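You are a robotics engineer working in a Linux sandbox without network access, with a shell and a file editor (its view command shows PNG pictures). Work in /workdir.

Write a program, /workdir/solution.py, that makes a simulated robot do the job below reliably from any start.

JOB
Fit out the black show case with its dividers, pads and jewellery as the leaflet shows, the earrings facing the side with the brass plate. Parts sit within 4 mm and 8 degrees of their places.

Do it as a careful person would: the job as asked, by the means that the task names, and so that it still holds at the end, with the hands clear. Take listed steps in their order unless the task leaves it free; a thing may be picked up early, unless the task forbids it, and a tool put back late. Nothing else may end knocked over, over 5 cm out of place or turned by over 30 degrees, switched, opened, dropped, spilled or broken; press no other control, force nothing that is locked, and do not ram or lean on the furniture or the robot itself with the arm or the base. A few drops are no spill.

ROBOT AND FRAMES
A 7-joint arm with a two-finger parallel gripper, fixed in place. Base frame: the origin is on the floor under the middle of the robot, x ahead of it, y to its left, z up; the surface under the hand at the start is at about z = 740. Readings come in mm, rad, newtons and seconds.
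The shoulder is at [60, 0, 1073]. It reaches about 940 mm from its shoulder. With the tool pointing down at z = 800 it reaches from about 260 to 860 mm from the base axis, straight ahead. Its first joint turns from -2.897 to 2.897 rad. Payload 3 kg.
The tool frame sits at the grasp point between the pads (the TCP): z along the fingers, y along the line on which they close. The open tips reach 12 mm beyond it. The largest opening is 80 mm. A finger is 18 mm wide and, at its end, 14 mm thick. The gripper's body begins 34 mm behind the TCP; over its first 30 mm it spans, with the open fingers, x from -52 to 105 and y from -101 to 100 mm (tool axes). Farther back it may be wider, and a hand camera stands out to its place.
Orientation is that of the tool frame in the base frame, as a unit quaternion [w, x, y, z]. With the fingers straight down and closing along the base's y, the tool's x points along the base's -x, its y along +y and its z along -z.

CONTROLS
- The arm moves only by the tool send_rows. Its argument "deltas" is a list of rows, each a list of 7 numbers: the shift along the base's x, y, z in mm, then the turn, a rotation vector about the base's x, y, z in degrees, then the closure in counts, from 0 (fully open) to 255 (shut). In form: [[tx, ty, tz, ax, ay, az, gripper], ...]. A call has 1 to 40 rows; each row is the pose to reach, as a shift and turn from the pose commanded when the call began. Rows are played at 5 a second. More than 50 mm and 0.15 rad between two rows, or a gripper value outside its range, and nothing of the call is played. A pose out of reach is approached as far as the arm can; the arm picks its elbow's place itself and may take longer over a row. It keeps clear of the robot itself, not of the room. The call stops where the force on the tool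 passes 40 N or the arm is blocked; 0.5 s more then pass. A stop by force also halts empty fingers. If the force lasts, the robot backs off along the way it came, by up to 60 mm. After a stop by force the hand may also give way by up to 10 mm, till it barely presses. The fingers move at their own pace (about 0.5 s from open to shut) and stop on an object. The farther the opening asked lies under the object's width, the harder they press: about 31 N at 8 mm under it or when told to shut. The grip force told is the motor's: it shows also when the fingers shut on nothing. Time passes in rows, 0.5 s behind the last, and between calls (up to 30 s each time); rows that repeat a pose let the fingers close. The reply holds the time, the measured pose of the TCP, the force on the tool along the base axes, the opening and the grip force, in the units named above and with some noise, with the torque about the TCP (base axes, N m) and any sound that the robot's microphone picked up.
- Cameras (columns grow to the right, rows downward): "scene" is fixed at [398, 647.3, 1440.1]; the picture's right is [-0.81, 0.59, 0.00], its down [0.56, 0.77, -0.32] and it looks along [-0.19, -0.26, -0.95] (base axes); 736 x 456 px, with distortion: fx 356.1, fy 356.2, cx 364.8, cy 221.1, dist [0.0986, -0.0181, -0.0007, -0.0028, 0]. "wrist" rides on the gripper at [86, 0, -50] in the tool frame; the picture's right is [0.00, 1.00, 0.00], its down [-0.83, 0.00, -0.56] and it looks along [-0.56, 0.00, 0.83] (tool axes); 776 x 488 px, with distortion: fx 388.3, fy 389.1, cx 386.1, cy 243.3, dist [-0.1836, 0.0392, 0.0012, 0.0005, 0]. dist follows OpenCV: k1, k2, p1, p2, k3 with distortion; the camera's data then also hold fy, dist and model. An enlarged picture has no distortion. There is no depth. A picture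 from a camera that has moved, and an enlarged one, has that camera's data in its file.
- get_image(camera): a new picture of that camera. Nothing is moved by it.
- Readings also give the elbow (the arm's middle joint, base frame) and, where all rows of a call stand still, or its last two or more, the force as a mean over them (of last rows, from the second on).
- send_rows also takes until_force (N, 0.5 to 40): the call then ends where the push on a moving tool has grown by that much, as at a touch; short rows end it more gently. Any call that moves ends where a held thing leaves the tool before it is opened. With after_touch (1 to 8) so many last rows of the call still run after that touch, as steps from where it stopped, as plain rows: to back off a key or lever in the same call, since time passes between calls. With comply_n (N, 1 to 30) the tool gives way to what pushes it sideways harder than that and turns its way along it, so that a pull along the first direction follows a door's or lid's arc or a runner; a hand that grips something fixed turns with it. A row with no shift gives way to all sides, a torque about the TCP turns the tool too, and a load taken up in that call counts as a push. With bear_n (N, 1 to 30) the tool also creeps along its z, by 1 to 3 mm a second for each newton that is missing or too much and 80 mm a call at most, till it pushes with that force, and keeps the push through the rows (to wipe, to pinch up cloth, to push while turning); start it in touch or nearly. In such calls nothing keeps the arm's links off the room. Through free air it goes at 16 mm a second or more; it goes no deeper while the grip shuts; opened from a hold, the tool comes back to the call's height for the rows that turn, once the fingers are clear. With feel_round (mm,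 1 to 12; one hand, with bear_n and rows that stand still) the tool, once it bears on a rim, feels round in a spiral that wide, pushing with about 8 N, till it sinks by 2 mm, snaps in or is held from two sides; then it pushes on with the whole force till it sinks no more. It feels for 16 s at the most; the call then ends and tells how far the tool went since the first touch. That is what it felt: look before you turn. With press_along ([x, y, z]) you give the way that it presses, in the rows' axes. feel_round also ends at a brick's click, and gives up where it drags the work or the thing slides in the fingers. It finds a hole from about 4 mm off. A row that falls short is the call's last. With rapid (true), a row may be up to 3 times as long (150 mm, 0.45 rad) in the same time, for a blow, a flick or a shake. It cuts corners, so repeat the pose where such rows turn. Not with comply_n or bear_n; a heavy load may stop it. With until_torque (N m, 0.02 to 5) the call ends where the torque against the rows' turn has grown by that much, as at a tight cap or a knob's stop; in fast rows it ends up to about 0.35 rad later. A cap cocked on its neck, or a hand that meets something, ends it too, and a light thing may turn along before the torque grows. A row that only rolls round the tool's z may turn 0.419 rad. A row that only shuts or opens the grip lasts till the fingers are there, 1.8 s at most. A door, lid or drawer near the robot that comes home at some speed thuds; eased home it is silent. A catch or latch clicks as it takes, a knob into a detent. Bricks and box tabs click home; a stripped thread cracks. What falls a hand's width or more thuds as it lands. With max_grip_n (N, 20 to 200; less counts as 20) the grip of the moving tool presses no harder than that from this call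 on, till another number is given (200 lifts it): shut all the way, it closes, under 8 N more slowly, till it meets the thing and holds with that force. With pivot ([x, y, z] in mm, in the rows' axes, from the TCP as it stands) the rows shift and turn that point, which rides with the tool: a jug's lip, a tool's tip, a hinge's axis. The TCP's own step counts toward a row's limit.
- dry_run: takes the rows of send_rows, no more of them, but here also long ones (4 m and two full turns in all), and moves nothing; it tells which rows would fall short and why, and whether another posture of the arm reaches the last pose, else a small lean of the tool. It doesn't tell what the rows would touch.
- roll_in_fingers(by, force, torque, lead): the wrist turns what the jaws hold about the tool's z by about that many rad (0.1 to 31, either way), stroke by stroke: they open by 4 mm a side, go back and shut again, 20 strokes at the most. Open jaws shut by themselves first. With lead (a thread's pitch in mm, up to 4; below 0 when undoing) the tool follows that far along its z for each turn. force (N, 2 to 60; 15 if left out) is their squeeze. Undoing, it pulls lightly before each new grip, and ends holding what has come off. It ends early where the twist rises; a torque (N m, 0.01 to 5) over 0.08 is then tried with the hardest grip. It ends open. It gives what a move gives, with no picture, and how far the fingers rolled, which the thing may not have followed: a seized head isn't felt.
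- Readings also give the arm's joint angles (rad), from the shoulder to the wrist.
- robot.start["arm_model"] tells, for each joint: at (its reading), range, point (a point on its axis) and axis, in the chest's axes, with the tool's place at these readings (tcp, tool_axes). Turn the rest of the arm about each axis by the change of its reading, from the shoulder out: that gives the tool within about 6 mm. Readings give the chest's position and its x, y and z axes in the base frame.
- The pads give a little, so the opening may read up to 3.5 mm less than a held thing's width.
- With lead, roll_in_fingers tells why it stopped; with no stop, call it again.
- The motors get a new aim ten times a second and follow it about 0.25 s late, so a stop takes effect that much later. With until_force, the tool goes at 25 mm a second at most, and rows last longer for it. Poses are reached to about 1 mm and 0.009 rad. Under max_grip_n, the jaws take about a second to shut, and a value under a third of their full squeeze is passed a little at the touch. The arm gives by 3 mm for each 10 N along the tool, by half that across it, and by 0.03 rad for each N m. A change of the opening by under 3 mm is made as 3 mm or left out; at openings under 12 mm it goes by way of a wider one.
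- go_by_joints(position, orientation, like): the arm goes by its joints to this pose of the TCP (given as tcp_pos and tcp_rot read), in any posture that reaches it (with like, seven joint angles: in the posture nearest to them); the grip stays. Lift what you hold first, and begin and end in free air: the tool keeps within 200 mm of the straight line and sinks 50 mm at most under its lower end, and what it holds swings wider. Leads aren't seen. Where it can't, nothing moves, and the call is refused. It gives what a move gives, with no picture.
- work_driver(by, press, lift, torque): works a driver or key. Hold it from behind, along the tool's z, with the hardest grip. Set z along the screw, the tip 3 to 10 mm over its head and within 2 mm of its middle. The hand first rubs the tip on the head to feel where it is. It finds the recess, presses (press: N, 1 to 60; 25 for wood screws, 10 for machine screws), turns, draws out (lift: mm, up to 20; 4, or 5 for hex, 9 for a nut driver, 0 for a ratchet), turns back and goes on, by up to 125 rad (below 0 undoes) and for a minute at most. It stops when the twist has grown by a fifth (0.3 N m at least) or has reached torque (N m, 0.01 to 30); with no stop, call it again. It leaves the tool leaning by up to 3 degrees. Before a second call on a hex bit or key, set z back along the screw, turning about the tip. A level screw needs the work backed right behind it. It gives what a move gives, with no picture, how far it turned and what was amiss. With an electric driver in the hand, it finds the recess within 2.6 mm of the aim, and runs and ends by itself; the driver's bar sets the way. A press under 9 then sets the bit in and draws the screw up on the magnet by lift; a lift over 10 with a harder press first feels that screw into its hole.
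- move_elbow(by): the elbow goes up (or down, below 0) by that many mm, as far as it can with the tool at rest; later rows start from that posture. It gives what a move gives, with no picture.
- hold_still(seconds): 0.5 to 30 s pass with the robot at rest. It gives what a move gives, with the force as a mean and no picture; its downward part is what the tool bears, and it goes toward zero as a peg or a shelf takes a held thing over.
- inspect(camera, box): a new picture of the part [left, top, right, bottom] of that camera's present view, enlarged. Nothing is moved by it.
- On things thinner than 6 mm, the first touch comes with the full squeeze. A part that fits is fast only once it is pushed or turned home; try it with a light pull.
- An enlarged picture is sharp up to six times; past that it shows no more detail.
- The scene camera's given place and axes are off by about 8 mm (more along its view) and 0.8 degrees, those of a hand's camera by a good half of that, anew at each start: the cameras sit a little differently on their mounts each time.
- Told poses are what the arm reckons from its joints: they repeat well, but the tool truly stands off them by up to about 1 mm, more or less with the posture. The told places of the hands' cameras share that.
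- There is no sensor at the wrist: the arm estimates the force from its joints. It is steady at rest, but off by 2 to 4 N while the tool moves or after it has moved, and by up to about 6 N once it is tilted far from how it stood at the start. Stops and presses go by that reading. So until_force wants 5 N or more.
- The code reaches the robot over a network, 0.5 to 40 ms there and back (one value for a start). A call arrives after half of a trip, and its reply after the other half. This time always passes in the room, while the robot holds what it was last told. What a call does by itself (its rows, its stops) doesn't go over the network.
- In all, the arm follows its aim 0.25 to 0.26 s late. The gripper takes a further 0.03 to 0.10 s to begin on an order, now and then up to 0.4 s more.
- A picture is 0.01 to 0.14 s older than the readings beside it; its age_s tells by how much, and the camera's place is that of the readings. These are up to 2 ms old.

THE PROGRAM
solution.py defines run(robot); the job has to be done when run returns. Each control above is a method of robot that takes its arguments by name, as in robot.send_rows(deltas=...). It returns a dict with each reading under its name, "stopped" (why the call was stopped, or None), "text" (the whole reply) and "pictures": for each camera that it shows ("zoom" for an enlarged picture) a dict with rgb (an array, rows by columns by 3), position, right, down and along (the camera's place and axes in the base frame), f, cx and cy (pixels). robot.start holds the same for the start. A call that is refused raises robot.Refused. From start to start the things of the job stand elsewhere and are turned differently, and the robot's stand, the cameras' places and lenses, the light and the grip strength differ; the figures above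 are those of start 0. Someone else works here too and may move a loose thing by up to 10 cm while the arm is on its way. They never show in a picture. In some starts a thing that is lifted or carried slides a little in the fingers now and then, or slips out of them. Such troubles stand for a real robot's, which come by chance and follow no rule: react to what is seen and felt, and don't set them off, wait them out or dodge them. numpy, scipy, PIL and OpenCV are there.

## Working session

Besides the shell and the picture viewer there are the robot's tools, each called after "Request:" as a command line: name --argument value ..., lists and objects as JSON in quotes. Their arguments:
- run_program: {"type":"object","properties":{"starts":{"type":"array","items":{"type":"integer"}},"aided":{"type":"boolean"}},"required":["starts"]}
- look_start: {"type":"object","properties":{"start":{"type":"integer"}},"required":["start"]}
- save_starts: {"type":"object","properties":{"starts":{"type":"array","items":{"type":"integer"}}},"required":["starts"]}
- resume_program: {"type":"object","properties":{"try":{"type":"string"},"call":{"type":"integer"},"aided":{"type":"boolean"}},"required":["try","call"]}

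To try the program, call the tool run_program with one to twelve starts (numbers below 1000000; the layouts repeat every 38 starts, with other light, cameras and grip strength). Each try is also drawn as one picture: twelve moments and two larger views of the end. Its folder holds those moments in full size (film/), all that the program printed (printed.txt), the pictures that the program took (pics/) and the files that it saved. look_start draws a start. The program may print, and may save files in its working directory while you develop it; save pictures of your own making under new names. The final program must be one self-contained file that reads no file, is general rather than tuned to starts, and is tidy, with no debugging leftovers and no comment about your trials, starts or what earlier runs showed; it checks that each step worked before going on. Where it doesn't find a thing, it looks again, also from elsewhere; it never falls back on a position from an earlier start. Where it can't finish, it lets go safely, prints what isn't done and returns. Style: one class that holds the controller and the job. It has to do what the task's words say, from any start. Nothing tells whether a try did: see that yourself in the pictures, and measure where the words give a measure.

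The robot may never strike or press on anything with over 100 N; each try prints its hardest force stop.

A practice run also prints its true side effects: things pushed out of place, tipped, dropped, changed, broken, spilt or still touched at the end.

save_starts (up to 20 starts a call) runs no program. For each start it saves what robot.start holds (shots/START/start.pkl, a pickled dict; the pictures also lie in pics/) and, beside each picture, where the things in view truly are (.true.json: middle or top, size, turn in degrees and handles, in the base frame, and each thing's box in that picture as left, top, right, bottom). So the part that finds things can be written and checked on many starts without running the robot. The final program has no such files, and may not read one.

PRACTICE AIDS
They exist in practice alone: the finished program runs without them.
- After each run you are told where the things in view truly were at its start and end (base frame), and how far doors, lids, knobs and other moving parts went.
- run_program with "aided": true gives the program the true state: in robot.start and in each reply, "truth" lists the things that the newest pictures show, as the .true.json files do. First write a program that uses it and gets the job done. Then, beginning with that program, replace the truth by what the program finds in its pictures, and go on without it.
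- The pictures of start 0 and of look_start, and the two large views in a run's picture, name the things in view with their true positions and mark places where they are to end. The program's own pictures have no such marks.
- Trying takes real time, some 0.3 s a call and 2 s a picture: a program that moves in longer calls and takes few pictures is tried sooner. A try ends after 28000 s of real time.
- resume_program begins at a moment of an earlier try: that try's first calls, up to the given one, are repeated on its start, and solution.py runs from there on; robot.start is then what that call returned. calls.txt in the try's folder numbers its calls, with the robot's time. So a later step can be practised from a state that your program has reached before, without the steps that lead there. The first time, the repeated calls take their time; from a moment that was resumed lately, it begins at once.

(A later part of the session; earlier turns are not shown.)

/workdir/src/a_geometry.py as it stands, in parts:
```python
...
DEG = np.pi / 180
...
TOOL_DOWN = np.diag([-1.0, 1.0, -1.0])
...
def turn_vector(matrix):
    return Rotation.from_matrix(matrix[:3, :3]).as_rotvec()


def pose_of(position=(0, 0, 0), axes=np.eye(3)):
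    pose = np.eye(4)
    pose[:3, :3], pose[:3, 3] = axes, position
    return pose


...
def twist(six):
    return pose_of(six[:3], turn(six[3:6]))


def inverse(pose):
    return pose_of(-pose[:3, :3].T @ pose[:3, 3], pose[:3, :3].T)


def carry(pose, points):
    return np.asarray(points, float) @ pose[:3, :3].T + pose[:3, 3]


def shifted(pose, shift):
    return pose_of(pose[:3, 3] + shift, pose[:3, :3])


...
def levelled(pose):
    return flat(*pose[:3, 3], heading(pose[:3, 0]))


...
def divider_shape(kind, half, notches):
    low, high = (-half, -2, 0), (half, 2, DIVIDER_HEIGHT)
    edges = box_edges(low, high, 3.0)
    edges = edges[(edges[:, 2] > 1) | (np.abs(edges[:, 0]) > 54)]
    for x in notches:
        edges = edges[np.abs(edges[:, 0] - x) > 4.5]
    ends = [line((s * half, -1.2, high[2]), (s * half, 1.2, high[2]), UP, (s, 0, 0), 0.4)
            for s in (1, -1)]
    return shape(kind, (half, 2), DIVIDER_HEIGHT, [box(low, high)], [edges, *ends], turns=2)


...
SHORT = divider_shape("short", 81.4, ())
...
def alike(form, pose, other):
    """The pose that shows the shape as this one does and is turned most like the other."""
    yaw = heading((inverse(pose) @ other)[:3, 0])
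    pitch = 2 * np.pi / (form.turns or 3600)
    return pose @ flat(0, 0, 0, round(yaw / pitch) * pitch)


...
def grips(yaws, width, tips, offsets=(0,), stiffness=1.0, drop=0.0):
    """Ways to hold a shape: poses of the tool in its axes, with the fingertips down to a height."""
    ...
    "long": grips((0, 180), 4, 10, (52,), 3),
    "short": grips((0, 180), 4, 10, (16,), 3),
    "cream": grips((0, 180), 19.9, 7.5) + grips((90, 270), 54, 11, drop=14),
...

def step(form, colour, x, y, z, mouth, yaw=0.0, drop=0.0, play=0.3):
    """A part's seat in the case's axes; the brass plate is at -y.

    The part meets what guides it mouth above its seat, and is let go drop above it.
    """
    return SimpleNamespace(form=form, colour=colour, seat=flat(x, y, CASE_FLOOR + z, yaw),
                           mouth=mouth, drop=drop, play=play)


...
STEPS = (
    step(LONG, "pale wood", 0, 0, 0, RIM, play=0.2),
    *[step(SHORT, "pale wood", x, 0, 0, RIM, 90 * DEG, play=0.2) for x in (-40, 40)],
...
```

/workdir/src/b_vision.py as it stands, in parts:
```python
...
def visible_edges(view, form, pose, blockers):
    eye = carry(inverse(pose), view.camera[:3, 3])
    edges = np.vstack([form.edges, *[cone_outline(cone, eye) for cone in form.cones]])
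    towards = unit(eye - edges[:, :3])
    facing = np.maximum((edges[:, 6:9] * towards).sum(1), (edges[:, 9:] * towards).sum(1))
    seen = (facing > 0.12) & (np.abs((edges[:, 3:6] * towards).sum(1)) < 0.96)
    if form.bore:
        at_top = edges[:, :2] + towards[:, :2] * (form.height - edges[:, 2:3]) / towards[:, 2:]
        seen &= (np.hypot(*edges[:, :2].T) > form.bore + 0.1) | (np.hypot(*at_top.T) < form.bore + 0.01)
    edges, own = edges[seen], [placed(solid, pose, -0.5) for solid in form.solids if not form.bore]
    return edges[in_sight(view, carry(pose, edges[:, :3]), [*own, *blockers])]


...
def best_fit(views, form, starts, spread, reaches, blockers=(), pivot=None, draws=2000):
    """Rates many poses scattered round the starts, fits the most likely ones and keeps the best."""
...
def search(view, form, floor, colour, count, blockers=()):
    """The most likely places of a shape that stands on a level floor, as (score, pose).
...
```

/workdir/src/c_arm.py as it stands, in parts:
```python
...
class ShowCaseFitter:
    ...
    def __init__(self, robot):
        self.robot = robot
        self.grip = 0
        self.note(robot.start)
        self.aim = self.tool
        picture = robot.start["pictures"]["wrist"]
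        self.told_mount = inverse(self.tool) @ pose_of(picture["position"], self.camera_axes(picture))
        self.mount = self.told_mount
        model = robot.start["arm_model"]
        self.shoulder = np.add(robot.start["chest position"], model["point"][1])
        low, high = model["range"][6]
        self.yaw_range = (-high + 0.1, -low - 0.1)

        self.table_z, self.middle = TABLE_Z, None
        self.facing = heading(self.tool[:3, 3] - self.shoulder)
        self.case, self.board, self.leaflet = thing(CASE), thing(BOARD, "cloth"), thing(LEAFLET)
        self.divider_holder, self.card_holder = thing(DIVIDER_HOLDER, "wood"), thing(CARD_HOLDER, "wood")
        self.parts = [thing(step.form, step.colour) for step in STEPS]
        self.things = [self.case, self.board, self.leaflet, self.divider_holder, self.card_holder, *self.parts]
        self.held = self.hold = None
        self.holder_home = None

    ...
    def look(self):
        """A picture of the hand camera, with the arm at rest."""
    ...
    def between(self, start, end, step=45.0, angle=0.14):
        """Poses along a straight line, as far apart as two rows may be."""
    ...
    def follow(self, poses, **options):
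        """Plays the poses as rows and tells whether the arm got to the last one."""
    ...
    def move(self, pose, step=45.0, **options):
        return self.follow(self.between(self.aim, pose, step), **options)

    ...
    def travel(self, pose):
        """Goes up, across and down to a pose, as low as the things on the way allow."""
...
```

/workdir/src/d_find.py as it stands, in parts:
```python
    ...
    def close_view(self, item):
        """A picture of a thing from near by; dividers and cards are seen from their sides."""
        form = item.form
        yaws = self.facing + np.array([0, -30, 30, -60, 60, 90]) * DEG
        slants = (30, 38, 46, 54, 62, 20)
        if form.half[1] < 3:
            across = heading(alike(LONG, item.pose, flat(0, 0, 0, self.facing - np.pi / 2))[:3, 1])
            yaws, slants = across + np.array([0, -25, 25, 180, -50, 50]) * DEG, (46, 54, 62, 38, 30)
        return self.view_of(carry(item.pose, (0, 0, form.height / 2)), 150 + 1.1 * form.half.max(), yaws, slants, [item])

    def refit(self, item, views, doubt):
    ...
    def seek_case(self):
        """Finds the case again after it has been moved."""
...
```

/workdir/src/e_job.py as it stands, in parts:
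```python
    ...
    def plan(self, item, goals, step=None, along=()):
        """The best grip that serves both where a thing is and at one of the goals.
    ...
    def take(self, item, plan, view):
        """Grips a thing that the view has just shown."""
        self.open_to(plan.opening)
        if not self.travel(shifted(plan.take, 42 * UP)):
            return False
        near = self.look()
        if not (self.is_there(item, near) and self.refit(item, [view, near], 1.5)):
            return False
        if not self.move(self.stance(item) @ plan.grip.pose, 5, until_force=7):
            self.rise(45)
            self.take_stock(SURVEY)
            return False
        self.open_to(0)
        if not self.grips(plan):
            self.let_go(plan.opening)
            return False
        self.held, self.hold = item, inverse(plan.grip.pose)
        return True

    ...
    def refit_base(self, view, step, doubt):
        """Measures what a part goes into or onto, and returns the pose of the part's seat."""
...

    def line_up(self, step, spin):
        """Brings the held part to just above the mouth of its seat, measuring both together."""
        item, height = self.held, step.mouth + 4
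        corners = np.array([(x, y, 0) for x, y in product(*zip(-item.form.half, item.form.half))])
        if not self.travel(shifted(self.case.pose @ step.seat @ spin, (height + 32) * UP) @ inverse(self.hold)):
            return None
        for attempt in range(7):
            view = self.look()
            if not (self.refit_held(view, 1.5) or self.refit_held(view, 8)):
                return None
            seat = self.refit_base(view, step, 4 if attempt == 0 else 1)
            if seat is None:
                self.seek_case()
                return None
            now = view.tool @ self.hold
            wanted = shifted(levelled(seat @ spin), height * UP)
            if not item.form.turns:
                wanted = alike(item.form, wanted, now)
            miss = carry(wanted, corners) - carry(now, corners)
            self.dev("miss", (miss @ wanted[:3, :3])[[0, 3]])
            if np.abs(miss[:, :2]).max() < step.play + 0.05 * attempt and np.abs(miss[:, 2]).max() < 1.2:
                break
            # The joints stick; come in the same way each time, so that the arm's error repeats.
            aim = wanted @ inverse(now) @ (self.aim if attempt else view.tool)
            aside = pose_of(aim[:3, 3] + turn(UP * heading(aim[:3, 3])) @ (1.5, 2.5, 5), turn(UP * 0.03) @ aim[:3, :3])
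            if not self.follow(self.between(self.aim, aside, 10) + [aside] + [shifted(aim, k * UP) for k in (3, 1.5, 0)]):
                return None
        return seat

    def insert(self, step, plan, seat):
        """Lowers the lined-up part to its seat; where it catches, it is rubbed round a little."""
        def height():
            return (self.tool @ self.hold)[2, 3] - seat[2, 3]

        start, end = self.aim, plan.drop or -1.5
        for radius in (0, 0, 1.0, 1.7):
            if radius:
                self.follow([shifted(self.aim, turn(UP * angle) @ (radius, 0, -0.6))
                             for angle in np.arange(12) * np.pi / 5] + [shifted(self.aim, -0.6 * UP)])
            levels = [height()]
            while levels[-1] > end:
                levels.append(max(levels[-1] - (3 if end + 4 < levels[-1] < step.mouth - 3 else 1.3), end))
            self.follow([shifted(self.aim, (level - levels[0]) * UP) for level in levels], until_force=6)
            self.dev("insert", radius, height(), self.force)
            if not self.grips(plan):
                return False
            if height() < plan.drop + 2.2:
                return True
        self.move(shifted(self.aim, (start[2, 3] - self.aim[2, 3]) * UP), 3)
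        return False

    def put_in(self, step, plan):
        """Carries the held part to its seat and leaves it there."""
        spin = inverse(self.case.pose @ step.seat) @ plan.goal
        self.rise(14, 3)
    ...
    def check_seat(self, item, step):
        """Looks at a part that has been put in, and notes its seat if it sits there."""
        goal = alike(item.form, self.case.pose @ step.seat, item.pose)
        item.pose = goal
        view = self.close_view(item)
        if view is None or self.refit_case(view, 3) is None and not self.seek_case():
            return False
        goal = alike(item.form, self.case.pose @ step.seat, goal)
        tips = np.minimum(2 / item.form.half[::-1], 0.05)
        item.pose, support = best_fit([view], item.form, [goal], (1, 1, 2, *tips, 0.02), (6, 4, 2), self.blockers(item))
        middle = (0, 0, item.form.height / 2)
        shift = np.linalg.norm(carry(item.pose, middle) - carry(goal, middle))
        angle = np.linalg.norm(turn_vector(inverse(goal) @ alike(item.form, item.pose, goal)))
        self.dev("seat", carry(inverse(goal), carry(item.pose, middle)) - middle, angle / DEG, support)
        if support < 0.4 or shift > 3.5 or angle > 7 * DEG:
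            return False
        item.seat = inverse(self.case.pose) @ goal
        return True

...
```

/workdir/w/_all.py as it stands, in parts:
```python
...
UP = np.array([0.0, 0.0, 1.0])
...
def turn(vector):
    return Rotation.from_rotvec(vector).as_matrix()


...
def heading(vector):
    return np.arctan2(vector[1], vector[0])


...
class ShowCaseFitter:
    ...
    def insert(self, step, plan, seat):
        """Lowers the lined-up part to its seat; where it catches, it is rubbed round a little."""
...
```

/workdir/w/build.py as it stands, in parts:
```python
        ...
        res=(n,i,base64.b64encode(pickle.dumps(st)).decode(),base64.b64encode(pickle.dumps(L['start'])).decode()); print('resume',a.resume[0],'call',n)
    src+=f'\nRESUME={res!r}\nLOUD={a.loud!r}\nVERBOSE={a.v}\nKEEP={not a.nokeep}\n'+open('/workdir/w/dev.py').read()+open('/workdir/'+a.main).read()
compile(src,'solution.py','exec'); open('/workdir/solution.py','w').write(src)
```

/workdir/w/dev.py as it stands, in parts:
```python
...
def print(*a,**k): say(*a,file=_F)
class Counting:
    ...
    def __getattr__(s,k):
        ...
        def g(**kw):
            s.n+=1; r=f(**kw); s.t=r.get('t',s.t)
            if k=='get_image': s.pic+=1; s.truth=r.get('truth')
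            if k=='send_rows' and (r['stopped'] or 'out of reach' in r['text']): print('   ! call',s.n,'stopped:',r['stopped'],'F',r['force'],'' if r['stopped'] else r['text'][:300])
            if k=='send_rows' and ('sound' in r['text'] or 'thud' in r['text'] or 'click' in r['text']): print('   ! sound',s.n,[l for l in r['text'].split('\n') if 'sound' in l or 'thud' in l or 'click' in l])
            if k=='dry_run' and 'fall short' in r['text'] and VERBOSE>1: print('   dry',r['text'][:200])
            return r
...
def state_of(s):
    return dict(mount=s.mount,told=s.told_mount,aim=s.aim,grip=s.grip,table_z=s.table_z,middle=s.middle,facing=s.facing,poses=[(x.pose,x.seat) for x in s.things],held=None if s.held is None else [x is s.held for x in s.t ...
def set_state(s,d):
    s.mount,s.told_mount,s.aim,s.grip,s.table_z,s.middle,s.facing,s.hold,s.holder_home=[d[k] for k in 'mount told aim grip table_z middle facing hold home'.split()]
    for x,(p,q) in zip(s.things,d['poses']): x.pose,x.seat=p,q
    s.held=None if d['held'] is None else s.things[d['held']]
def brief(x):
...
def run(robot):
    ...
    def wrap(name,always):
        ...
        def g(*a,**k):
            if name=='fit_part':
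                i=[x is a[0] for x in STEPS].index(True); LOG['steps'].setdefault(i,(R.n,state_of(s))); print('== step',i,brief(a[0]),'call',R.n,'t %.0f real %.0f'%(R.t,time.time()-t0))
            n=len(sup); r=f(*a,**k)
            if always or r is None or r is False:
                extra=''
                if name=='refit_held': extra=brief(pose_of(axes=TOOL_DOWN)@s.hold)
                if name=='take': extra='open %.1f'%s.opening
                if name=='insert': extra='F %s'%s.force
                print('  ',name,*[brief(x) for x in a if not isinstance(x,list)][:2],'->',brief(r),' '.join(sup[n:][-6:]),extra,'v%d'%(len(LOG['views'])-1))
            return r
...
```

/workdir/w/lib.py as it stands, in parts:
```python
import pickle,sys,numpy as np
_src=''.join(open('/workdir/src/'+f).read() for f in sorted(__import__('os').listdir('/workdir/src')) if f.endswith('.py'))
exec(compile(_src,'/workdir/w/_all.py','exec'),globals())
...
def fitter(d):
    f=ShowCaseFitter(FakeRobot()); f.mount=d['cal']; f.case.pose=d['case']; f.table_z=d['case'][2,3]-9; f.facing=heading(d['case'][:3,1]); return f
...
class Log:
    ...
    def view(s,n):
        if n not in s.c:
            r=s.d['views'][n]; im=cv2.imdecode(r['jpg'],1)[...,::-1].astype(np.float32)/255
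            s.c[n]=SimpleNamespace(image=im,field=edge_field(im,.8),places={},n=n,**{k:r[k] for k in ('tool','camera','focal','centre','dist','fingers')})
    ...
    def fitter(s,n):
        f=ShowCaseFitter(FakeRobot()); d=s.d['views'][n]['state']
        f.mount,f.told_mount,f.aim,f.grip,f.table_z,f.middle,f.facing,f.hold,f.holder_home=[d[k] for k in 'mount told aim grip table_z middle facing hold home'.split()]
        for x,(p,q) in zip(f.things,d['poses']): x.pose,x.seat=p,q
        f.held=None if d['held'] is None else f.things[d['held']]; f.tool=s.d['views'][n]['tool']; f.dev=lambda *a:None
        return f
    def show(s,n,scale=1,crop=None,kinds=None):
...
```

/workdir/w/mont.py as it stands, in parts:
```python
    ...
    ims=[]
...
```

View /workdir/w/m.png

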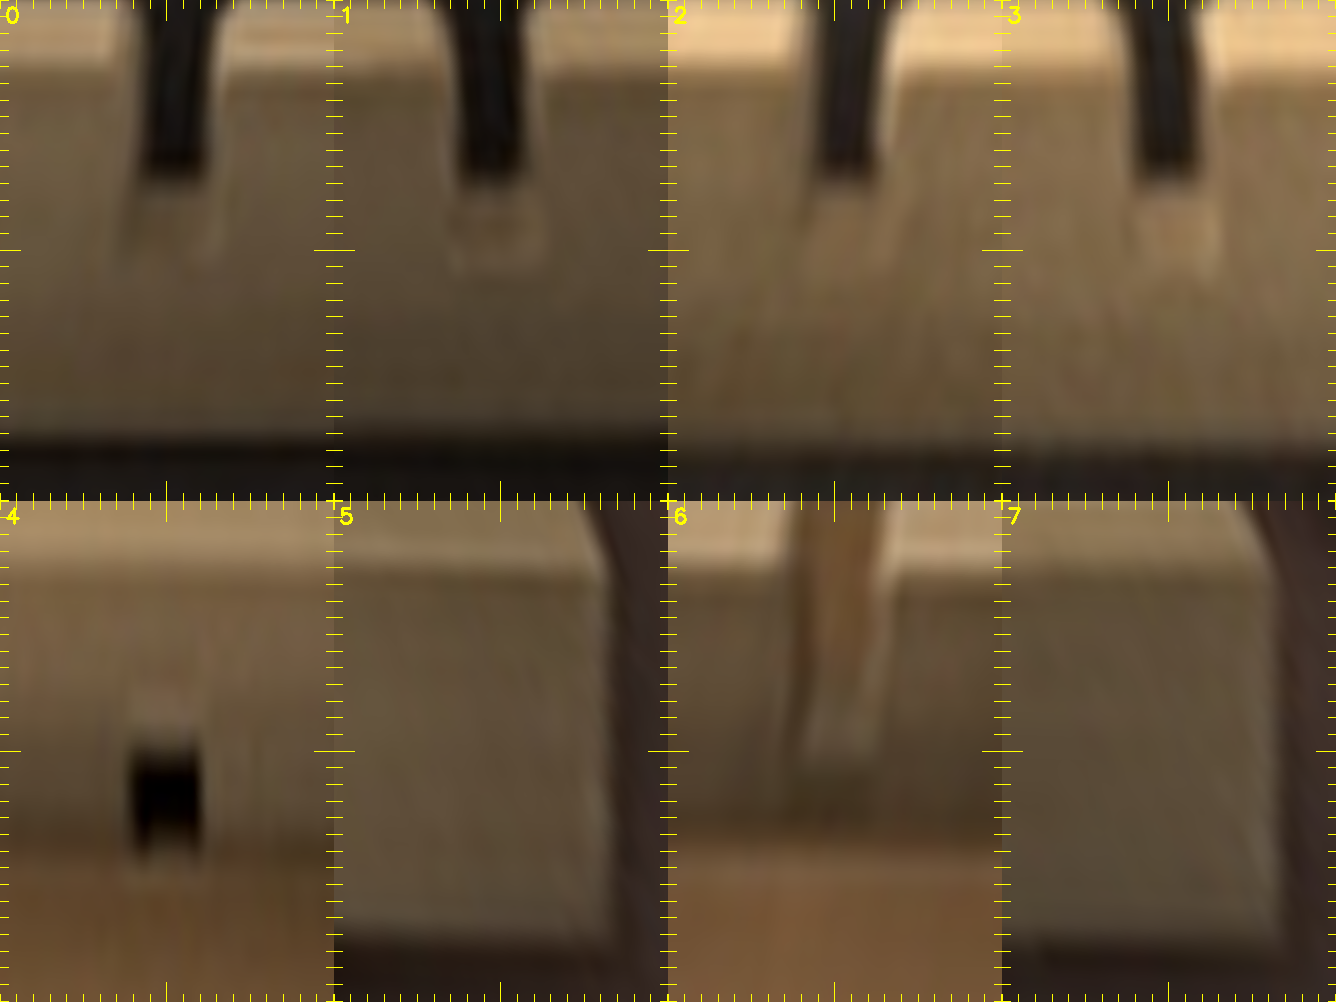

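```bash
cd /workdir && python - <<'E'
def sub(path,a,b,n=1):
    s=open(path).read(); assert s.count(a)>=1,(path,a); open(path,'w').write(s.replace(a,b) if n==0 else s.replace(a,b,n))
sub('src/b_vision.py','''    facing = np.maximum((edges[:, 6:9] * towards).sum(1), (edges[:, 9:] * towards).sum(1))
    seen = (facing > 0.12) & (np.abs((edges[:, 3:6] * towards).sum(1)) < 0.96)
''','''    away, facing = np.sort([(edges[:, 6:9] * towards).sum(1), (edges[:, 9:] * towards).sum(1)], 0)
    # An edge shows as part of the outline, or between two faces that are both well in view.
    seen = ((away < 0) & (facing > 0) | (away > 0.15)) & (np.abs((edges[:, 3:6] * towards).sum(1)) < 0.985)
''')
sub('src/a_geometry.py','''    edges = edges[(edges[:, 2] > 1) | (np.abs(edges[:, 0]) > 54)]
''','')
E
cat > w/t16.py <<'E'
import sys; sys.path.insert(0,'/workdir/w')
from lib import *
for run in sys.argv[1:]:
    L=Log(run); ref=None; o=[]
    for n,r in enumerate(L.d['views'][:28]):
        st=r['state']
        if st['held'] is None:
            if ref is not None: print(run,f.held.name,(pose_of(axes=TOOL_DOWN)@ref)[:3,3],'\n   '+'\n   '.join(o)); o=[]
            ref=None; continue
        if ref is None: ref=st['hold']
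        f=L.fitter(n); v=L.view(n); row=''
        for sp in ((1.5,.6,1.5,.012,.0375,.01),(6,1,6,.02,.15,.02)):
            p,su=best_fit([v],f.held.form,[v.tool@ref],sp,(8,4,2),(),v.tool,1500)
            d=inverse(v.tool)@p@inverse(ref)
            row+=' | %s %s %.2f'%(d[:3,3],turn_vector(d)/DEG,su)
        o.append(row)
    if o: print(run,f.held.name,'\n   '+'\n   '.join(o))
E
OMP_NUM_THREADS=1 python w/t16.py 014_start77 014_start78 014_start88
```

```text
014_start77 pale wood long [ 52.   0. -22.] 
    | [ 0.08 -0.12  0.44] [-0.17 -0.34  0.12] 0.93 | [-0.26 -0.3   1.82] [-0.45 -0.05  0.15] 0.94
    | [ 0.07 -0.11  0.51] [-0.16 -0.33  0.12] 0.95 | [-0.3  -0.31  2.03] [-0.47 -0.    0.15] 0.97
    | [ 0.06 -0.11  0.53] [-0.13 -0.34  0.13] 0.96 | [-0.31 -0.31  2.03] [-0.44 -0.01  0.15] 0.96
    | [ 0.06 -0.11  0.56] [-0.12 -0.36  0.13] 0.95 | [-0.32 -0.31  2.12] [-0.45 -0.03  0.15] 0.96
    | [ 0.05 -0.11  0.6 ] [-0.1  -0.32  0.12] 0.95 | [-0.35 -0.32  2.23] [-0.45  0.03  0.14] 0.96
    | [ 0.04 -0.11  0.6 ] [-0.09 -0.32  0.12] 0.95 | [-0.35 -0.32  2.2 ] [-0.44  0.02  0.14] 0.96
    | [ 0.05 -0.11  0.59] [-0.09 -0.34  0.12] 0.95 | [-0.34 -0.32  2.18] [-0.44 -0.02  0.14] 0.96
014_start77 pale wood short 
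    | [ 0.1  -0.07  0.01] [-0.37 -0.26  0.09] 0.97 | [-0.09 -0.15  0.65] [-0.51 -0.11  0.1 ] 0.97
    | [ 0.05 -0.09  0.21] [-0.31 -0.22  0.1 ] 0.98 | [-0.26 -0.21  1.23] [-0.52  0.03  0.11] 0.98
    | [ 0.04 -0.07  0.2 ] [-0.27 -0.27  0.09] 0.98 | [-0.25 -0.19  1.2 ] [-0.46 -0.01  0.09] 0.98
    | [ 0.04 -0.07  0.23] [-0.24 -0.22  0.1 ] 0.98 | [-0.25 -0.19  1.2 ] [-0.43  0.03  0.11] 0.99
    | [ 0.04 -0.08  0.24] [-0.2  -0.22  0.11] 0.98 | [-0.26 -0.2   1.29] [-0.4   0.04  0.11] 0.98
    | [ 0.02 -0.08  0.26] [-0.19 -0.2   0.1 ] 0.98 | [-0.33 -0.21  1.46] [-0.42  0.1   0.1 ] 0.99
    | [ 0.01 -0.08  0.3 ] [-0.16 -0.2   0.11] 0.98 | [-0.34 -0.21  1.49] [-0.38  0.09  0.1 ] 0.98
    | [-1.19  0.06 -1.22] [-0.07  7.08 -0.03] 0.81 | [-1.16  0.05 -0.65] [0.02 8.37 0.06] 0.93
014_start78 pale wood long [ 52.   0. -22.] 
    | [ 0.17 -0.65 -1.43] [-0.27 -0.46  0.23] 0.82 | [ 0.05 -0.63 -1.1 ] [-0.55 -0.44  0.15] 0.82
    | [-0.14 -0.68 -0.42] [-0.45 -0.18  0.21] 0.99 | [-0.14 -0.69 -0.41] [-0.47 -0.19  0.21] 0.99
    | [-0.18 -0.65 -0.29] [-0.37 -0.21  0.17] 0.99 | [-0.24 -0.67 -0.12] [-0.41 -0.17  0.18] 0.99
    | [-0.21 -0.65 -0.23] [-0.32 -0.17  0.18] 0.99 | [-0.3  -0.68  0.1 ] [-0.38 -0.1   0.19] 0.99
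    | [-0.19 -0.66 -0.25] [-0.27 -0.18  0.2 ] 0.98 | [-0.24 -0.68 -0.09] [-0.3  -0.15  0.21] 0.98
    | [-0.21 -0.69 -0.17] [-0.24 -0.15  0.23] 0.99 | [-0.36 -0.73  0.33] [-0.33 -0.03  0.23] 0.99
    | [-0.21 -0.7  -0.16] [-0.21 -0.14  0.24] 0.99 | [-0.33 -0.73  0.26] [-0.29 -0.04  0.25] 0.99
014_start78 pale wood short [ 16.   0. -22.] 
    | [ 0.1  -0.61 -0.8 ] [-0.49 -0.14  0.11] 0.97 | [ 0.45 -0.56 -1.85] [-0.33 -0.43  0.12] 0.97
    | [ 0.51 -0.54 -1.99] [-0.18 -0.5   0.15] 0.99 | [ 0.53 -0.54 -2.07] [-0.33 -0.55  0.13] 0.99
    | [ 0.11 -0.6  -0.82] [-0.52 -0.21  0.11] 0.99 | [ 0.5  -0.54 -2.  ] [-0.35 -0.54  0.12] 0.99
014_start88 pale wood long [ 52.   0. -22.] 
    | [-0.44 -0.07 -0.31] [-0.29 -0.36  0.04] 0.88 | [-0.41 -0.06 -0.44] [-0.27 -0.39  0.04] 0.88
    | [-0.47 -0.07 -0.2 ] [-0.29 -0.26  0.04] 0.94 | [-0.5  -0.09 -0.07] [-0.32 -0.24  0.04] 0.94
    | [-0.45 -0.06 -0.24] [-0.26 -0.28  0.06] 0.93 | [-0.46 -0.06 -0.22] [-0.27 -0.28  0.06] 0.93
    | [-0.47 -0.08 -0.16] [-0.24 -0.29  0.18] 0.94 | [-0.51 -0.09 -0.01] [-0.27 -0.27  0.18] 0.94
014_start88 pale wood short [ 16.   0. -22.] 
    | [0.16 0.05 0.16] [ 0.11 -0.33  0.03] 0.90 | [0.15 0.05 0.2 ] [ 0.1  -0.32  0.03] 0.90
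    | [0.14 0.06 0.2 ] [ 0.06 -0.33  0.03] 0.96 | [0.04 0.04 0.56] [ 0.01 -0.24  0.02] 0.97
    | [0.09 0.05 0.33] [-0.03 -0.32  0.02] 0.96 | [-0.12  0.    1.1 ] [-0.15 -0.15  0.  ] 0.97
    | [0.08 0.03 0.37] [-0.09 -0.31  0.02] 0.97 | [-0.23 -0.04  1.51] [-0.28 -0.06  0.  ] 0.98
    | [0.14 0.06 0.2 ] [-0.08 -0.32  0.  ] 0.96 | [0.02 0.03 0.63] [-0.15 -0.23 -0.  ] 0.96
```

```bash
cd /workdir && cat > w/t17.py <<'E'
import sys; sys.path.insert(0,'/workdir/w')
from lib import *
for run in sys.argv[1:]:
    L=Log(run); print(run); last=None
    for n,r in enumerate(L.d['views'][:27]):
        st=r['state']
        if st['held'] is None: last=None; continue
        R=turn(UP*heading(r['tool'][:3,3]-[60,0,0]))
        e=R.T@(r['tool'][:3,3]-st['aim'][:3,3]); w=R.T@turn_vector(r['tool'][:3,:3]@st['aim'][:3,:3].T)*1e3
        print(n,'err',e,w.round(1), '' if last is None else 'daim %s %s'%(R.T@(st['aim'][:3,3]-last[:3,3]),(R.T@turn_vector(st['aim'][:3,:3]@last[:3,:3].T)*1e3).round(1))); last=st['aim']
E
OMP_NUM_THREADS=1 python w/t17.py 014_start77 014_start78 014_start108
```

```text
014_start77
10 err [-0.25  0.15  0.1 ] [-2.7 -2.5  3.5] 
11 err [-0.02 -0.5  -0.32] [-2.3  3.7  0.9] daim [ -0.09  -0.43 -30.98] [-1.8 -5.3  2.2]
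12 err [ 0.04 -0.05  0.25] [-5.1  2.3  1.8] daim [-0.19  0.4   0.63] [ 5.2 -6.  -1. ]
13 err [0.16 0.47 0.12] [0.6 1.2 1.1] daim [ 0.06 -0.61 -0.16] [ 4.1 -1.1 -0.7]
14 err [-0.25 -0.12  0.16] [-3.6 -0.7  1. ] daim [-0.04 -0.53  0.15] [-5.4 -0.5  0.3]
15 err [0.19 0.47 0.7 ] [-1.   2.1  1. ] daim [ 0.19  0.66 -0.14] [5.1 0.4 0.2]
16 err [0.26 0.52 0.31] [0.5 4.9 1. ] daim [-0.43 -0.54 -0.21] [-2.1 -2.9  0. ]
20 err [ 0.15 -0.14  0.2 ] [3.  2.9 4.8] 
21 err [-0.09  0.05 -0.14] [-2.  -0.9  4.3] daim [ -0.84  -0.16 -32.16] [-9.9  2.8  1.9]
22 err [-0.15  0.03  0.11] [-2.7  0.9  1.1] daim [-0.64 -0.1   0.35] [ 0.8 -1.1 -5.3]
23 err [ 0.01 -0.45  0.31] [-3.8  0.6  0.7] daim [-0.21  0.39  1.2 ] [ -2.9 -22.7   5.7]
24 err [0.25 0.13 0.08] [-1.2 -2.7  2.6] daim [-0.42  0.4   0.04] [ 4.4 14.8 -1.7]
25 err [ 0.26 -0.28  0.26] [-2.2  0.6  3.3] daim [ 0.11 -0.64  0.92] [ -4.4 -23.2   3.5]
26 err [-0.02 -0.05  0.13] [ 0.2  1.7 -0.9] daim [-0.53  0.7   0.23] [ 2.8 18.3 -4.5]
014_start78
10 err [-0.2   0.41  0.18] [-0.9  1.7  3.2] 
11 err [0.03 0.26 0.41] [-1.   1.4 -1.1] daim [ -0.73   0.11 -33.43] [-8.  -5.7  4.6]
12 err [ 0.17 -0.05  0.38] [-0.5  0.   0.4] daim [ 0.31 -0.15 -0.37] [ 2.1 -3.   1.5]
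13 err [-0.09 -0.07  0.3 ] [-0.9 -0.9  2.9] daim [-0.24 -0.02  0.49] [-0.   1.4 -2.8]
14 err [0.07 0.75 0.52] [-3.9 -0.5  3. ] daim [ 0.28 -0.08  0.28] [ 1.8  0.8 -2.2]
15 err [0.05 0.08 0.67] [-1.3  4.8  3. ] daim [-0.06 -0.64  0.15] [3.6 0.  0.2]
16 err [-0.07  0.25 -0.07] [-1.2 -1.7  3.1] daim [ 0.05  0.53 -0.06] [-1.8 -6.  -0. ]
20 err [-0.29 -0.09  0.28] [ 2.8  1.5 -3.4] 
21 err [-0.33  0.32  0.26] [ 5.8 -1.7  2.5] daim [ -0.52  -0.05 -33.88] [-3.3  8.   1.3]
22 err [0.01 0.38 0.24] [-1.3  3.   0.6] daim [-0.33  0.04 -0.28] [-4.9  4.7 -2.8]
014_start108
10 err [ 0.18 -0.03  0.34] [ 3.9 -0.8  0.5] 
11 err [ 0.36 -0.01 -0.19] [ 3.  -2.9  0.8] daim [  0.12  -0.74 -31.76] [12.8 -0.   1.2]
12 err [-0.4   0.19 -0.09] [2.5 2.  1.5] daim [-0.44  0.08 -0.  ] [-8.8 -2.2 -0.5]
13 err [-0.05  0.03 -0.02] [ 5.4 -0.6 -1.7] daim [ 0.68 -0.25  0.13] [ 1.7 -5.3 -0.5]
14 err [ 0.13  0.17 -0.12] [ 2.2 -4.4  0.2] daim [-0.36  0.18 -0.4 ] [-7.4 -0.5  3.5]
15 err [ 0.07 -0.35 -0.32] [ 5.9 -3.1  3.6] daim [-0.09 -0.2   0.29] [ 6.7  5.  -2.3]
16 err [0.59 0.5  0.08] [ 1.8 -0.3  1.7] daim [-0.01  0.58 -0.  ] [-5.4 -1.5 -3.5]
20 err [-0.24  0.31  0.34] [-1.8 -3.6  5.1] 
21 err [0.31 0.09 0.22] [ 0.5 -1.4  1.8] daim [  0.06  -0.31 -33.18] [-8.3  6.8 -0.7]
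22 err [ 0.05 -0.06  0.01] [ 0.9 -0.5  2.7] daim [-0.66  0.41  0.02] [-0.7  0.  -3.9]
```

```bash
cd /workdir && cat > w/ed.py <<'E'
def sub(path,a,b,n=1):
    path='/workdir/src/'+{'a':'a_geometry.py','b':'b_vision.py','c':'c_arm.py','d':'d_find.py','e':'e_job.py'}.get(path,path)
    s=open(path).read(); assert s.count(a)>=1,(path,a); open(path,'w').write(s.replace(a,b) if n==0 else s.replace(a,b,n))
def method(path,name,text):
    import re
    path='/workdir/src/'+{'a':'a_geometry.py','b':'b_vision.py','c':'c_arm.py','d':'d_find.py','e':'e_job.py'}.get(path,path)
    s=open(path).read(); m=re.search(r'^( *)def %s\('%name,s,re.M); ind=m.group(1)
    e=re.compile(r'\n\n+(?= {0,%d}\S)'%len(ind)).search(s,m.end())
    end=e.start()+1 if e else len(s)
    open(path,'w').write(s[:m.start()]+(text.strip('\n')+'\n' if text.strip() else '')+s[end+(0 if text.strip() else 1):])
E
python - <<'E'
import sys; sys.path.insert(0,'w')
from ed import *
sub('d','''150 + 1.1 * form.half.max(), yaws, slants, [item])''','''150 + 1.1 * form.half.max(), yaws, slants,
                            [item] if item.seat is None else self.things)''')
sub('c','self.held = self.hold = None','self.held = self.hold = self.gripped = None')
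sub('e','''        self.held, self.hold = item, inverse(plan.grip.pose)
''','''        self.held = item
        self.hold = self.gripped = inverse(plan.grip.pose)
''')
method('e','refit_held','''
    def refit_held(self, view):
        """Measures how the thing sits in the fingers and tells whether it is still there."""
        form = self.held.form
        spin = 0.05 if form.turns == 4 else 0.01
        (pose, support), slid = (
            best_fit([view], form, [view.tool @ self.gripped], spread, (8, 4, 2), (), view.tool, draws)
            for spread, draws in (((1.5, 0.6, 1.2, 0.012, 0.03, spin), 1000), ((7, 1, 7, 0.02, 0.25, 4 * spin), 6000)))
        self.dev("held", support, slid[1], inverse(view.tool) @ pose @ inverse(self.gripped), inverse(view.tool) @ slid[0] @ inverse(self.gripped))
        if slid[1] > max(support + 0.05, 0.45):
            pose, support = slid
            self.gripped = inverse(view.tool) @ pose
        if support > 0.4:
            self.hold = inverse(view.tool) @ pose
        return support > 0.4
''')
method('e','line_up','''
    def line_up(self, step, spin):
        """Brings the held part to just above the mouth of its seat, measuring both together."""
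        item, height, lags = self.held, step.mouth + 4, [np.zeros(6)]
        corners = np.array([(x, y, 0) for x, y in product(*zip(-item.form.half, item.form.half))])
        if not self.travel(shifted(self.case.pose @ step.seat @ spin, (height + 32) * UP) @ inverse(self.hold)):
            return None
        for attempt in range(9):
            view = self.look()
            if not self.refit_held(view):
                return None
            seat = self.refit_base(view, step, 4 if attempt == 0 else 1)
            if seat is None:
                self.seek_case()
                return None
            now = view.tool @ self.hold
            wanted = shifted(levelled(seat @ spin), height * UP)
            if not item.form.turns:
                wanted = alike(item.form, wanted, now)
            miss = carry(wanted, corners) - carry(now, corners)
            self.dev("miss", (miss @ wanted[:3, :3])[[0, 3]])
            if np.abs(miss[:, :2]).max() < step.play + 0.04 * attempt and np.abs(miss[:, 2]).max() < 1.5:
                break
            # The joints stick: come in the same way each time, and allow for how far the arm lags.
            lag = inverse(view.tool) @ self.aim
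            lags += [np.r_[lag[:3, 3], turn_vector(lag)]] * bool(attempt)
            aim = wanted @ inverse(self.hold) @ twist(np.mean(lags, 0))
            aside = pose_of(aim[:3, 3] + turn(UP * heading(aim[:3, 3])) @ (1.5, 2.5, 5), turn(UP * 0.03) @ aim[:3, :3])
            if not self.follow(self.between(self.aim, aside, 10) + [aside] + [shifted(aim, k * UP) for k in (3, 1.5, 0)]):
                return None
        return seat
''')
method('e','insert','''
    def insert(self, step, plan, seat):
        """Lowers the lined-up part to its seat; where it catches, it is tried a little to each side."""
        def height():
            return (self.tool @ self.hold)[2, 3] - seat[2, 3]

        start, top, end = self.aim, height(), plan.drop or -2.0
        for nudge in (None, None, (0.8, 0), (-0.8, 0), (0, 0.8), (0, -0.8), (0.8, 0.8), (-0.8, -0.8),
                      (0.8, -0.8), (-0.8, 0.8)):
            levels, line = [height()], shifted(start, seat[:3, :2] @ (nudge or (0, 0)))
            if nudge:
                self.follow([shifted(self.aim, 3 * UP), *[shifted(line, (levels[0] + 3 - top) * UP)] * 2])
                levels = [levels[0] + 2, levels[0] + 1]
            while levels[-1] > end:
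                free = end + 5 < levels[-1] < step.mouth - 3 and step.form is not SHORT
                levels.append(max(levels[-1] - (3 if free else 1.2), end))
            self.follow([shifted(line, (level - top) * UP) for level in levels], until_force=6)
            self.dev("insert", nudge, height(), self.force)
            if not self.grips(plan):
                return False
            if height() < plan.drop + 3:
                return True
        self.move(start, 3)
        return False
''')
sub('e','''        item.pose = goal
        view = self.close_view(item)
        if view is None''','''        item.pose, item.seat = goal, inverse(self.case.pose) @ goal
        view, item.seat = self.close_view(item), None
        if view is None''')
sub('a','play=0.2)','play=0.27)',0)
sub('a','drop=0.0, play=0.3):','drop=0.0, play=0.35):')
sub('a','(16,), 3)','(15,), 3)')
E
python - <<'E'
s=open('/workdir/w/dev.py').read()
s=s.replace("hold=s.hold,home","hold=s.hold,gripped=s.gripped,home").replace("    s.held=None if d['held']","    s.gripped=d.get('gripped'); s.held=None if d['held']")
s=s.replace("print('   ! call',s.n,'stopped:',r['stopped'],'F',r['force'],'' if r['stopped'] else r['text'][:300])","print('   ! call',s.n,str(r['stopped']).replace('the force on the tool changed by as much as was asked; the commanded pose now lies on the row\\'s line, as far along as the tool got','touch'),'F',r['force'],'open',r['grip_width'],'' if r['stopped'] else r['text'][:300])")
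open('/workdir/w/dev.py','w').write(s)
s=open('/workdir/w/lib.py').read()
s=s.replace("f.dev=lambda *a:None\n        return f","f.dev=lambda *a:None; f.gripped=d.get('gripped')\n        return f")
open('/workdir/w/lib.py','w').write(s)
E
python w/build.py --loud "measure_case examine plan take line_up check_seat bring_nearer slide_card_holder"
```

```text
(no output)
```

Request:
run_program --starts '[77,78,83,108]' --aided true

```text
start 77: the program ran to its end; ended at 893 s after 704 calls; force stops 0; side effects: none; picture: runs/015_start77/film.png
truly, at the start (base frame, mm): black show case middle [568.0, 313.0, 764.0], turned -45.0 degrees; long divider middle [469.0, 214.0, 765.0], turned -45.0 degrees; short divider middle [444.0, 190.0, 765.0], turned -45.0 degrees; short divider middle [419.0, 165.0, 765.0], turned -45.0 degrees; cream slotted pad middle [403.0, 454.0, 758.0], turned 100.0 degrees; pink earring card middle [858.0, 86.0, 785.0], turned -45.0 degrees; cream slotted pad middle [378.0, 587.0, 758.0], turned 26.0 degrees; black earring card middle [738.0, 207.0, 785.0], turned -45.0 degrees; cream slotted pad middle [328.0, 363.0, 758.0], turned -116.0 degrees; teal earring card middle [798.0, 147.0, 785.0], turned -45.0 degrees; blue finger pad middle [248.0, 514.0, 770.0], turned -33.0 degrees; gold band ring middle [262.0, 248.0, 744.0], turned -108.0 degrees; narrow gold bangle middle [177.0, 396.0, 755.0], turned -9.0 degrees; blue finger pad middle [663.0, 125.0, 770.0], turned -45.0 degrees; silver band ring middle [586.0, 58.0, 753.0], turned 53.0 degrees; narrow silver bangle middle [637.0, -68.0, 755.0], turned -50.0 degrees
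truly, at the end (base frame, mm): black show case middle [567.0, 311.0, 764.0], turned -45.0 degrees; long divider middle [567.0, 311.0, 766.0], turned -45.0 degrees; short divider middle [595.0, 282.0, 766.0], turned -135.0 degrees; short divider middle [538.0, 339.0, 766.0], turned -135.0 degrees; cream slotted pad middle [595.0, 339.0, 764.0], turned 135.0 degrees; pink earring card middle [858.0, 87.0, 785.0], turned -46.0 degrees; cream slotted pad middle [652.0, 282.0, 764.0], turned -45.0 degrees; black earring card middle [525.0, 358.0, 780.0], turned -49.0 degrees; cream slotted pad middle [538.0, 396.0, 764.0], turned -45.0 degrees; teal earring card middle [799.0, 148.0, 785.0], turned -46.0 degrees; blue finger pad middle [482.0, 339.0, 776.0], turned -45.0 degrees; gold band ring middle [482.0, 340.0, 764.0], turned -108.0 degrees; narrow gold bangle middle [539.0, 282.0, 778.0], turned -23.0 degrees; blue finger pad middle [596.0, 226.0, 776.0], turned -45.0 degrees; silver band ring middle [596.0, 226.0, 764.0], turned 53.0 degrees; narrow silver bangle middle [539.0, 282.0, 766.0], turned -34.0 degrees
EXC RuntimeError('not seated')
seated 13 real 1171

start 78: the program ran to its end; ended at 271 s after 191 calls; force stops 0; side effects: none; picture: runs/015_start78/film.png
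truly, at the start (base frame, mm): black show case middle [558.0, 7.0, 764.0], turned -90.0 degrees; long divider middle [418.0, 8.0, 765.0], turned -90.0 degrees; short divider middle [383.0, 8.0, 765.0], turned -90.0 degrees; short divider middle [348.0, 8.0, 765.0], turned -90.0 degrees; cream slotted pad middle [615.0, 204.0, 758.0], turned 149.0 degrees; pink earring card middle [602.0, -358.0, 785.0], turned -90.0 degrees; cream slotted pad middle [605.0, 317.0, 758.0], turned -90.0 degrees; black earring card middle [603.0, -188.0, 785.0], turned -90.0 degrees; cream slotted pad middle [483.0, 219.0, 758.0], turned -91.0 degrees; teal earring card middle [602.0, -273.0, 785.0], turned -90.0 degrees; blue finger pad middle [480.0, 393.0, 770.0], turned 177.0 degrees; gold band ring middle [372.0, 199.0, 753.0], turned -101.0 degrees; narrow gold bangle middle [335.0, 302.0, 755.0], turned 78.0 degrees; blue finger pad middle [468.0, -172.0, 770.0], turned 2.0 degrees; silver band ring middle [534.0, -249.0, 753.0], turned -104.0 degrees; narrow silver bangle middle [395.0, -322.0, 755.0], turned 38.0 degrees
truly, at the end (base frame, mm): black show case middle [558.0, 7.0, 764.0], turned -90.0 degrees; long divider middle [558.0, 7.0, 766.0], turned -90.0 degrees; short divider middle [557.0, -33.0, 766.0], turned 180.0 degrees; short divider middle [558.0, 47.0, 766.0], turned 180.0 degrees; cream slotted pad middle [615.0, 204.0, 758.0], turned 149.0 degrees; cream slotted pad middle [605.0, 317.0, 758.0], turned -90.0 degrees; black earring card middle [602.0, -188.0, 785.0], turned -90.0 degrees; cream slotted pad middle [598.0, 87.0, 764.0], turned -90.0 degrees; teal earring card middle [602.0, -273.0, 785.0], turned -90.0 degrees; blue finger pad middle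 [480.0, 393.0, 770.0], turned 177.0 degrees; gold band ring middle [372.0, 199.0, 753.0], turned -101.0 degrees; narrow gold bangle middle [335.0, 302.0, 755.0], turned 78.0 degrees; blue finger pad middle [468.0, -172.0, 770.0], turned 2.0 degrees; silver band ring middle [534.0, -249.0, 753.0], turned -104.0 degrees; narrow silver bangle middle [395.0, -322.0, 755.0], turned 38.0 degrees; red drum pad middle [509.0, -369.0, 768.0], turned 21.0 degrees
EXC RuntimeError('slipped cream')
seated 4 real 349

start 83: the program ran to its end; ended at 643 s after 489 calls; force stops 0; side effects: none; picture: runs/015_start83/film.png
truly, at the start (base frame, mm): black show case middle [552.0, 385.0, 764.0], turned -47.0 degrees; long divider middle [449.0, 290.0, 765.0], turned -47.0 degrees; short divider middle [424.0, 266.0, 765.0], turned -47.0 degrees; short divider middle [398.0, 242.0, 765.0], turned -47.0 degrees; cream slotted pad middle [450.0, 562.0, 758.0], turned -47.0 degrees; pink earring card middle [833.0, 148.0, 785.0], turned -47.0 degrees; cream slotted pad middle [424.0, 675.0, 758.0], turned 143.0 degrees; black earring card middle [718.0, 273.0, 785.0], turned -47.0 degrees; cream slotted pad middle [344.0, 484.0, 758.0], turned 145.0 degrees; teal earring card middle [776.0, 210.0, 785.0], turned -47.0 degrees; blue finger pad middle [258.0, 644.0, 770.0], turned -172.0 degrees; gold band ring middle [211.0, 563.0, 753.0], turned 133.0 degrees; narrow gold bangle middle [209.0, 394.0, 753.0], turned 149.0 degrees; blue finger pad middle [640.0, 194.0, 770.0], turned -47.0 degrees; silver band ring middle [678.0, 4.0, 753.0], turned -78.0 degrees; narrow silver bangle middle [572.0, 26.0, 755.0], turned -23.0 degrees
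truly, at the end (base frame, mm): black show case middle [552.0, 385.0, 764.0], turned -47.0 degrees; long divider middle [553.0, 385.0, 766.0], turned -47.0 degrees; short divider middle [580.0, 356.0, 766.0], turned -137.0 degrees; short divider middle [525.0, 414.0, 766.0], turned 43.0 degrees; cream slotted pad middle [582.0, 412.0, 764.0], turned -47.0 degrees; pink earring card middle [836.0, 150.0, 785.0], turned -48.0 degrees; cream slotted pad middle [636.0, 354.0, 764.0], turned -47.0 degrees; black earring card middle [547.0, 409.0, 779.0], turned 42.0 degrees; cream slotted pad middle [528.0, 471.0, 764.0], turned 133.0 degrees; teal earring card middle [779.0, 214.0, 785.0], turned -48.0 degrees; blue finger pad middle [578.0, 299.0, 776.0], turned 133.0 degrees; gold band ring middle [469.0, 416.0, 764.0], turned 119.0 degrees; narrow gold bangle middle [522.0, 357.0, 778.0], turned 148.0 degrees; blue finger pad middle [469.0, 417.0, 776.0], turned -47.0 degrees; silver band ring middle [578.0, 299.0, 764.0], turned -64.0 degrees; narrow silver bangle middle [522.0, 359.0, 766.0], turned -6.0 degrees
EXC RuntimeError('not seated')
seated 13 real 787

start 108: the program ran to its end; ended at 188 s after 147 calls; force stops 0; side effects: none; picture: runs/015_start108/film.png
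truly, at the start (base frame, mm): black show case middle [656.0, 364.0, 764.0], turned -45.0 degrees; long divider middle [556.0, 265.0, 765.0], turned -45.0 degrees; short divider middle [531.0, 240.0, 765.0], turned -45.0 degrees; short divider middle [507.0, 216.0, 765.0], turned -45.0 degrees; cream slotted pad middle [547.0, 537.0, 758.0], turned -45.0 degrees; pink earring card middle [945.0, 136.0, 785.0], turned -45.0 degrees; cream slotted pad middle [499.0, 648.0, 758.0], turned 148.0 degrees; black earring card middle [826.0, 257.0, 785.0], turned -45.0 degrees; cream slotted pad middle [273.0, 451.0, 758.0], turned -129.0 degrees; teal earring card middle [885.0, 197.0, 785.0], turned -45.0 degrees; blue finger pad middle [391.0, 538.0, 770.0], turned -45.0 degrees; narrow gold bangle middle [392.0, 293.0, 755.0], turned -172.0 degrees; blue finger pad middle [750.0, 176.0, 770.0], turned -45.0 degrees; silver band ring middle [580.0, 121.0, 753.0], turned -123.0 degrees; narrow silver bangle middle [610.0, 55.0, 752.0], turned 141.0 degrees; red drum pad middle [881.0, 77.0, 768.0], turned -158.0 degrees
truly, at the end (base frame, mm): black show case middle [656.0, 364.0, 764.0], turned -45.0 degrees; long divider middle [656.0, 364.0, 766.0], turned -45.0 degrees; short divider middle [544.0, 248.0, 772.0], turned -53.0 degrees; short divider middle [628.0, 393.0, 766.0], turned 45.0 degrees; cream slotted pad middle [547.0, 537.0, 758.0], turned -45.0 degrees; pink earring card middle [945.0, 136.0, 785.0], turned -45.0 degrees; cream slotted pad middle [499.0, 648.0, 758.0], turned 148.0 degrees; black earring card middle [825.0, 257.0, 785.0], turned -45.0 degrees; cream slotted pad middle [273.0, 451.0, 758.0], turned -129.0 degrees; teal earring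 card middle [885.0, 197.0, 785.0], turned -45.0 degrees; blue finger pad middle [391.0, 538.0, 770.0], turned -45.0 degrees; gold band ring middle [360.0, 621.0, 753.0], turned 89.0 degrees; narrow gold bangle middle [392.0, 293.0, 755.0], turned -172.0 degrees; blue finger pad middle [750.0, 176.0, 770.0], turned -45.0 degrees; silver band ring middle [580.0, 121.0, 753.0], turned -123.0 degrees; narrow silver bangle middle [610.0, 55.0, 752.0], turned 141.0 degrees
EXC RuntimeError('slipped pale wood short')
seated 2 real 245
```

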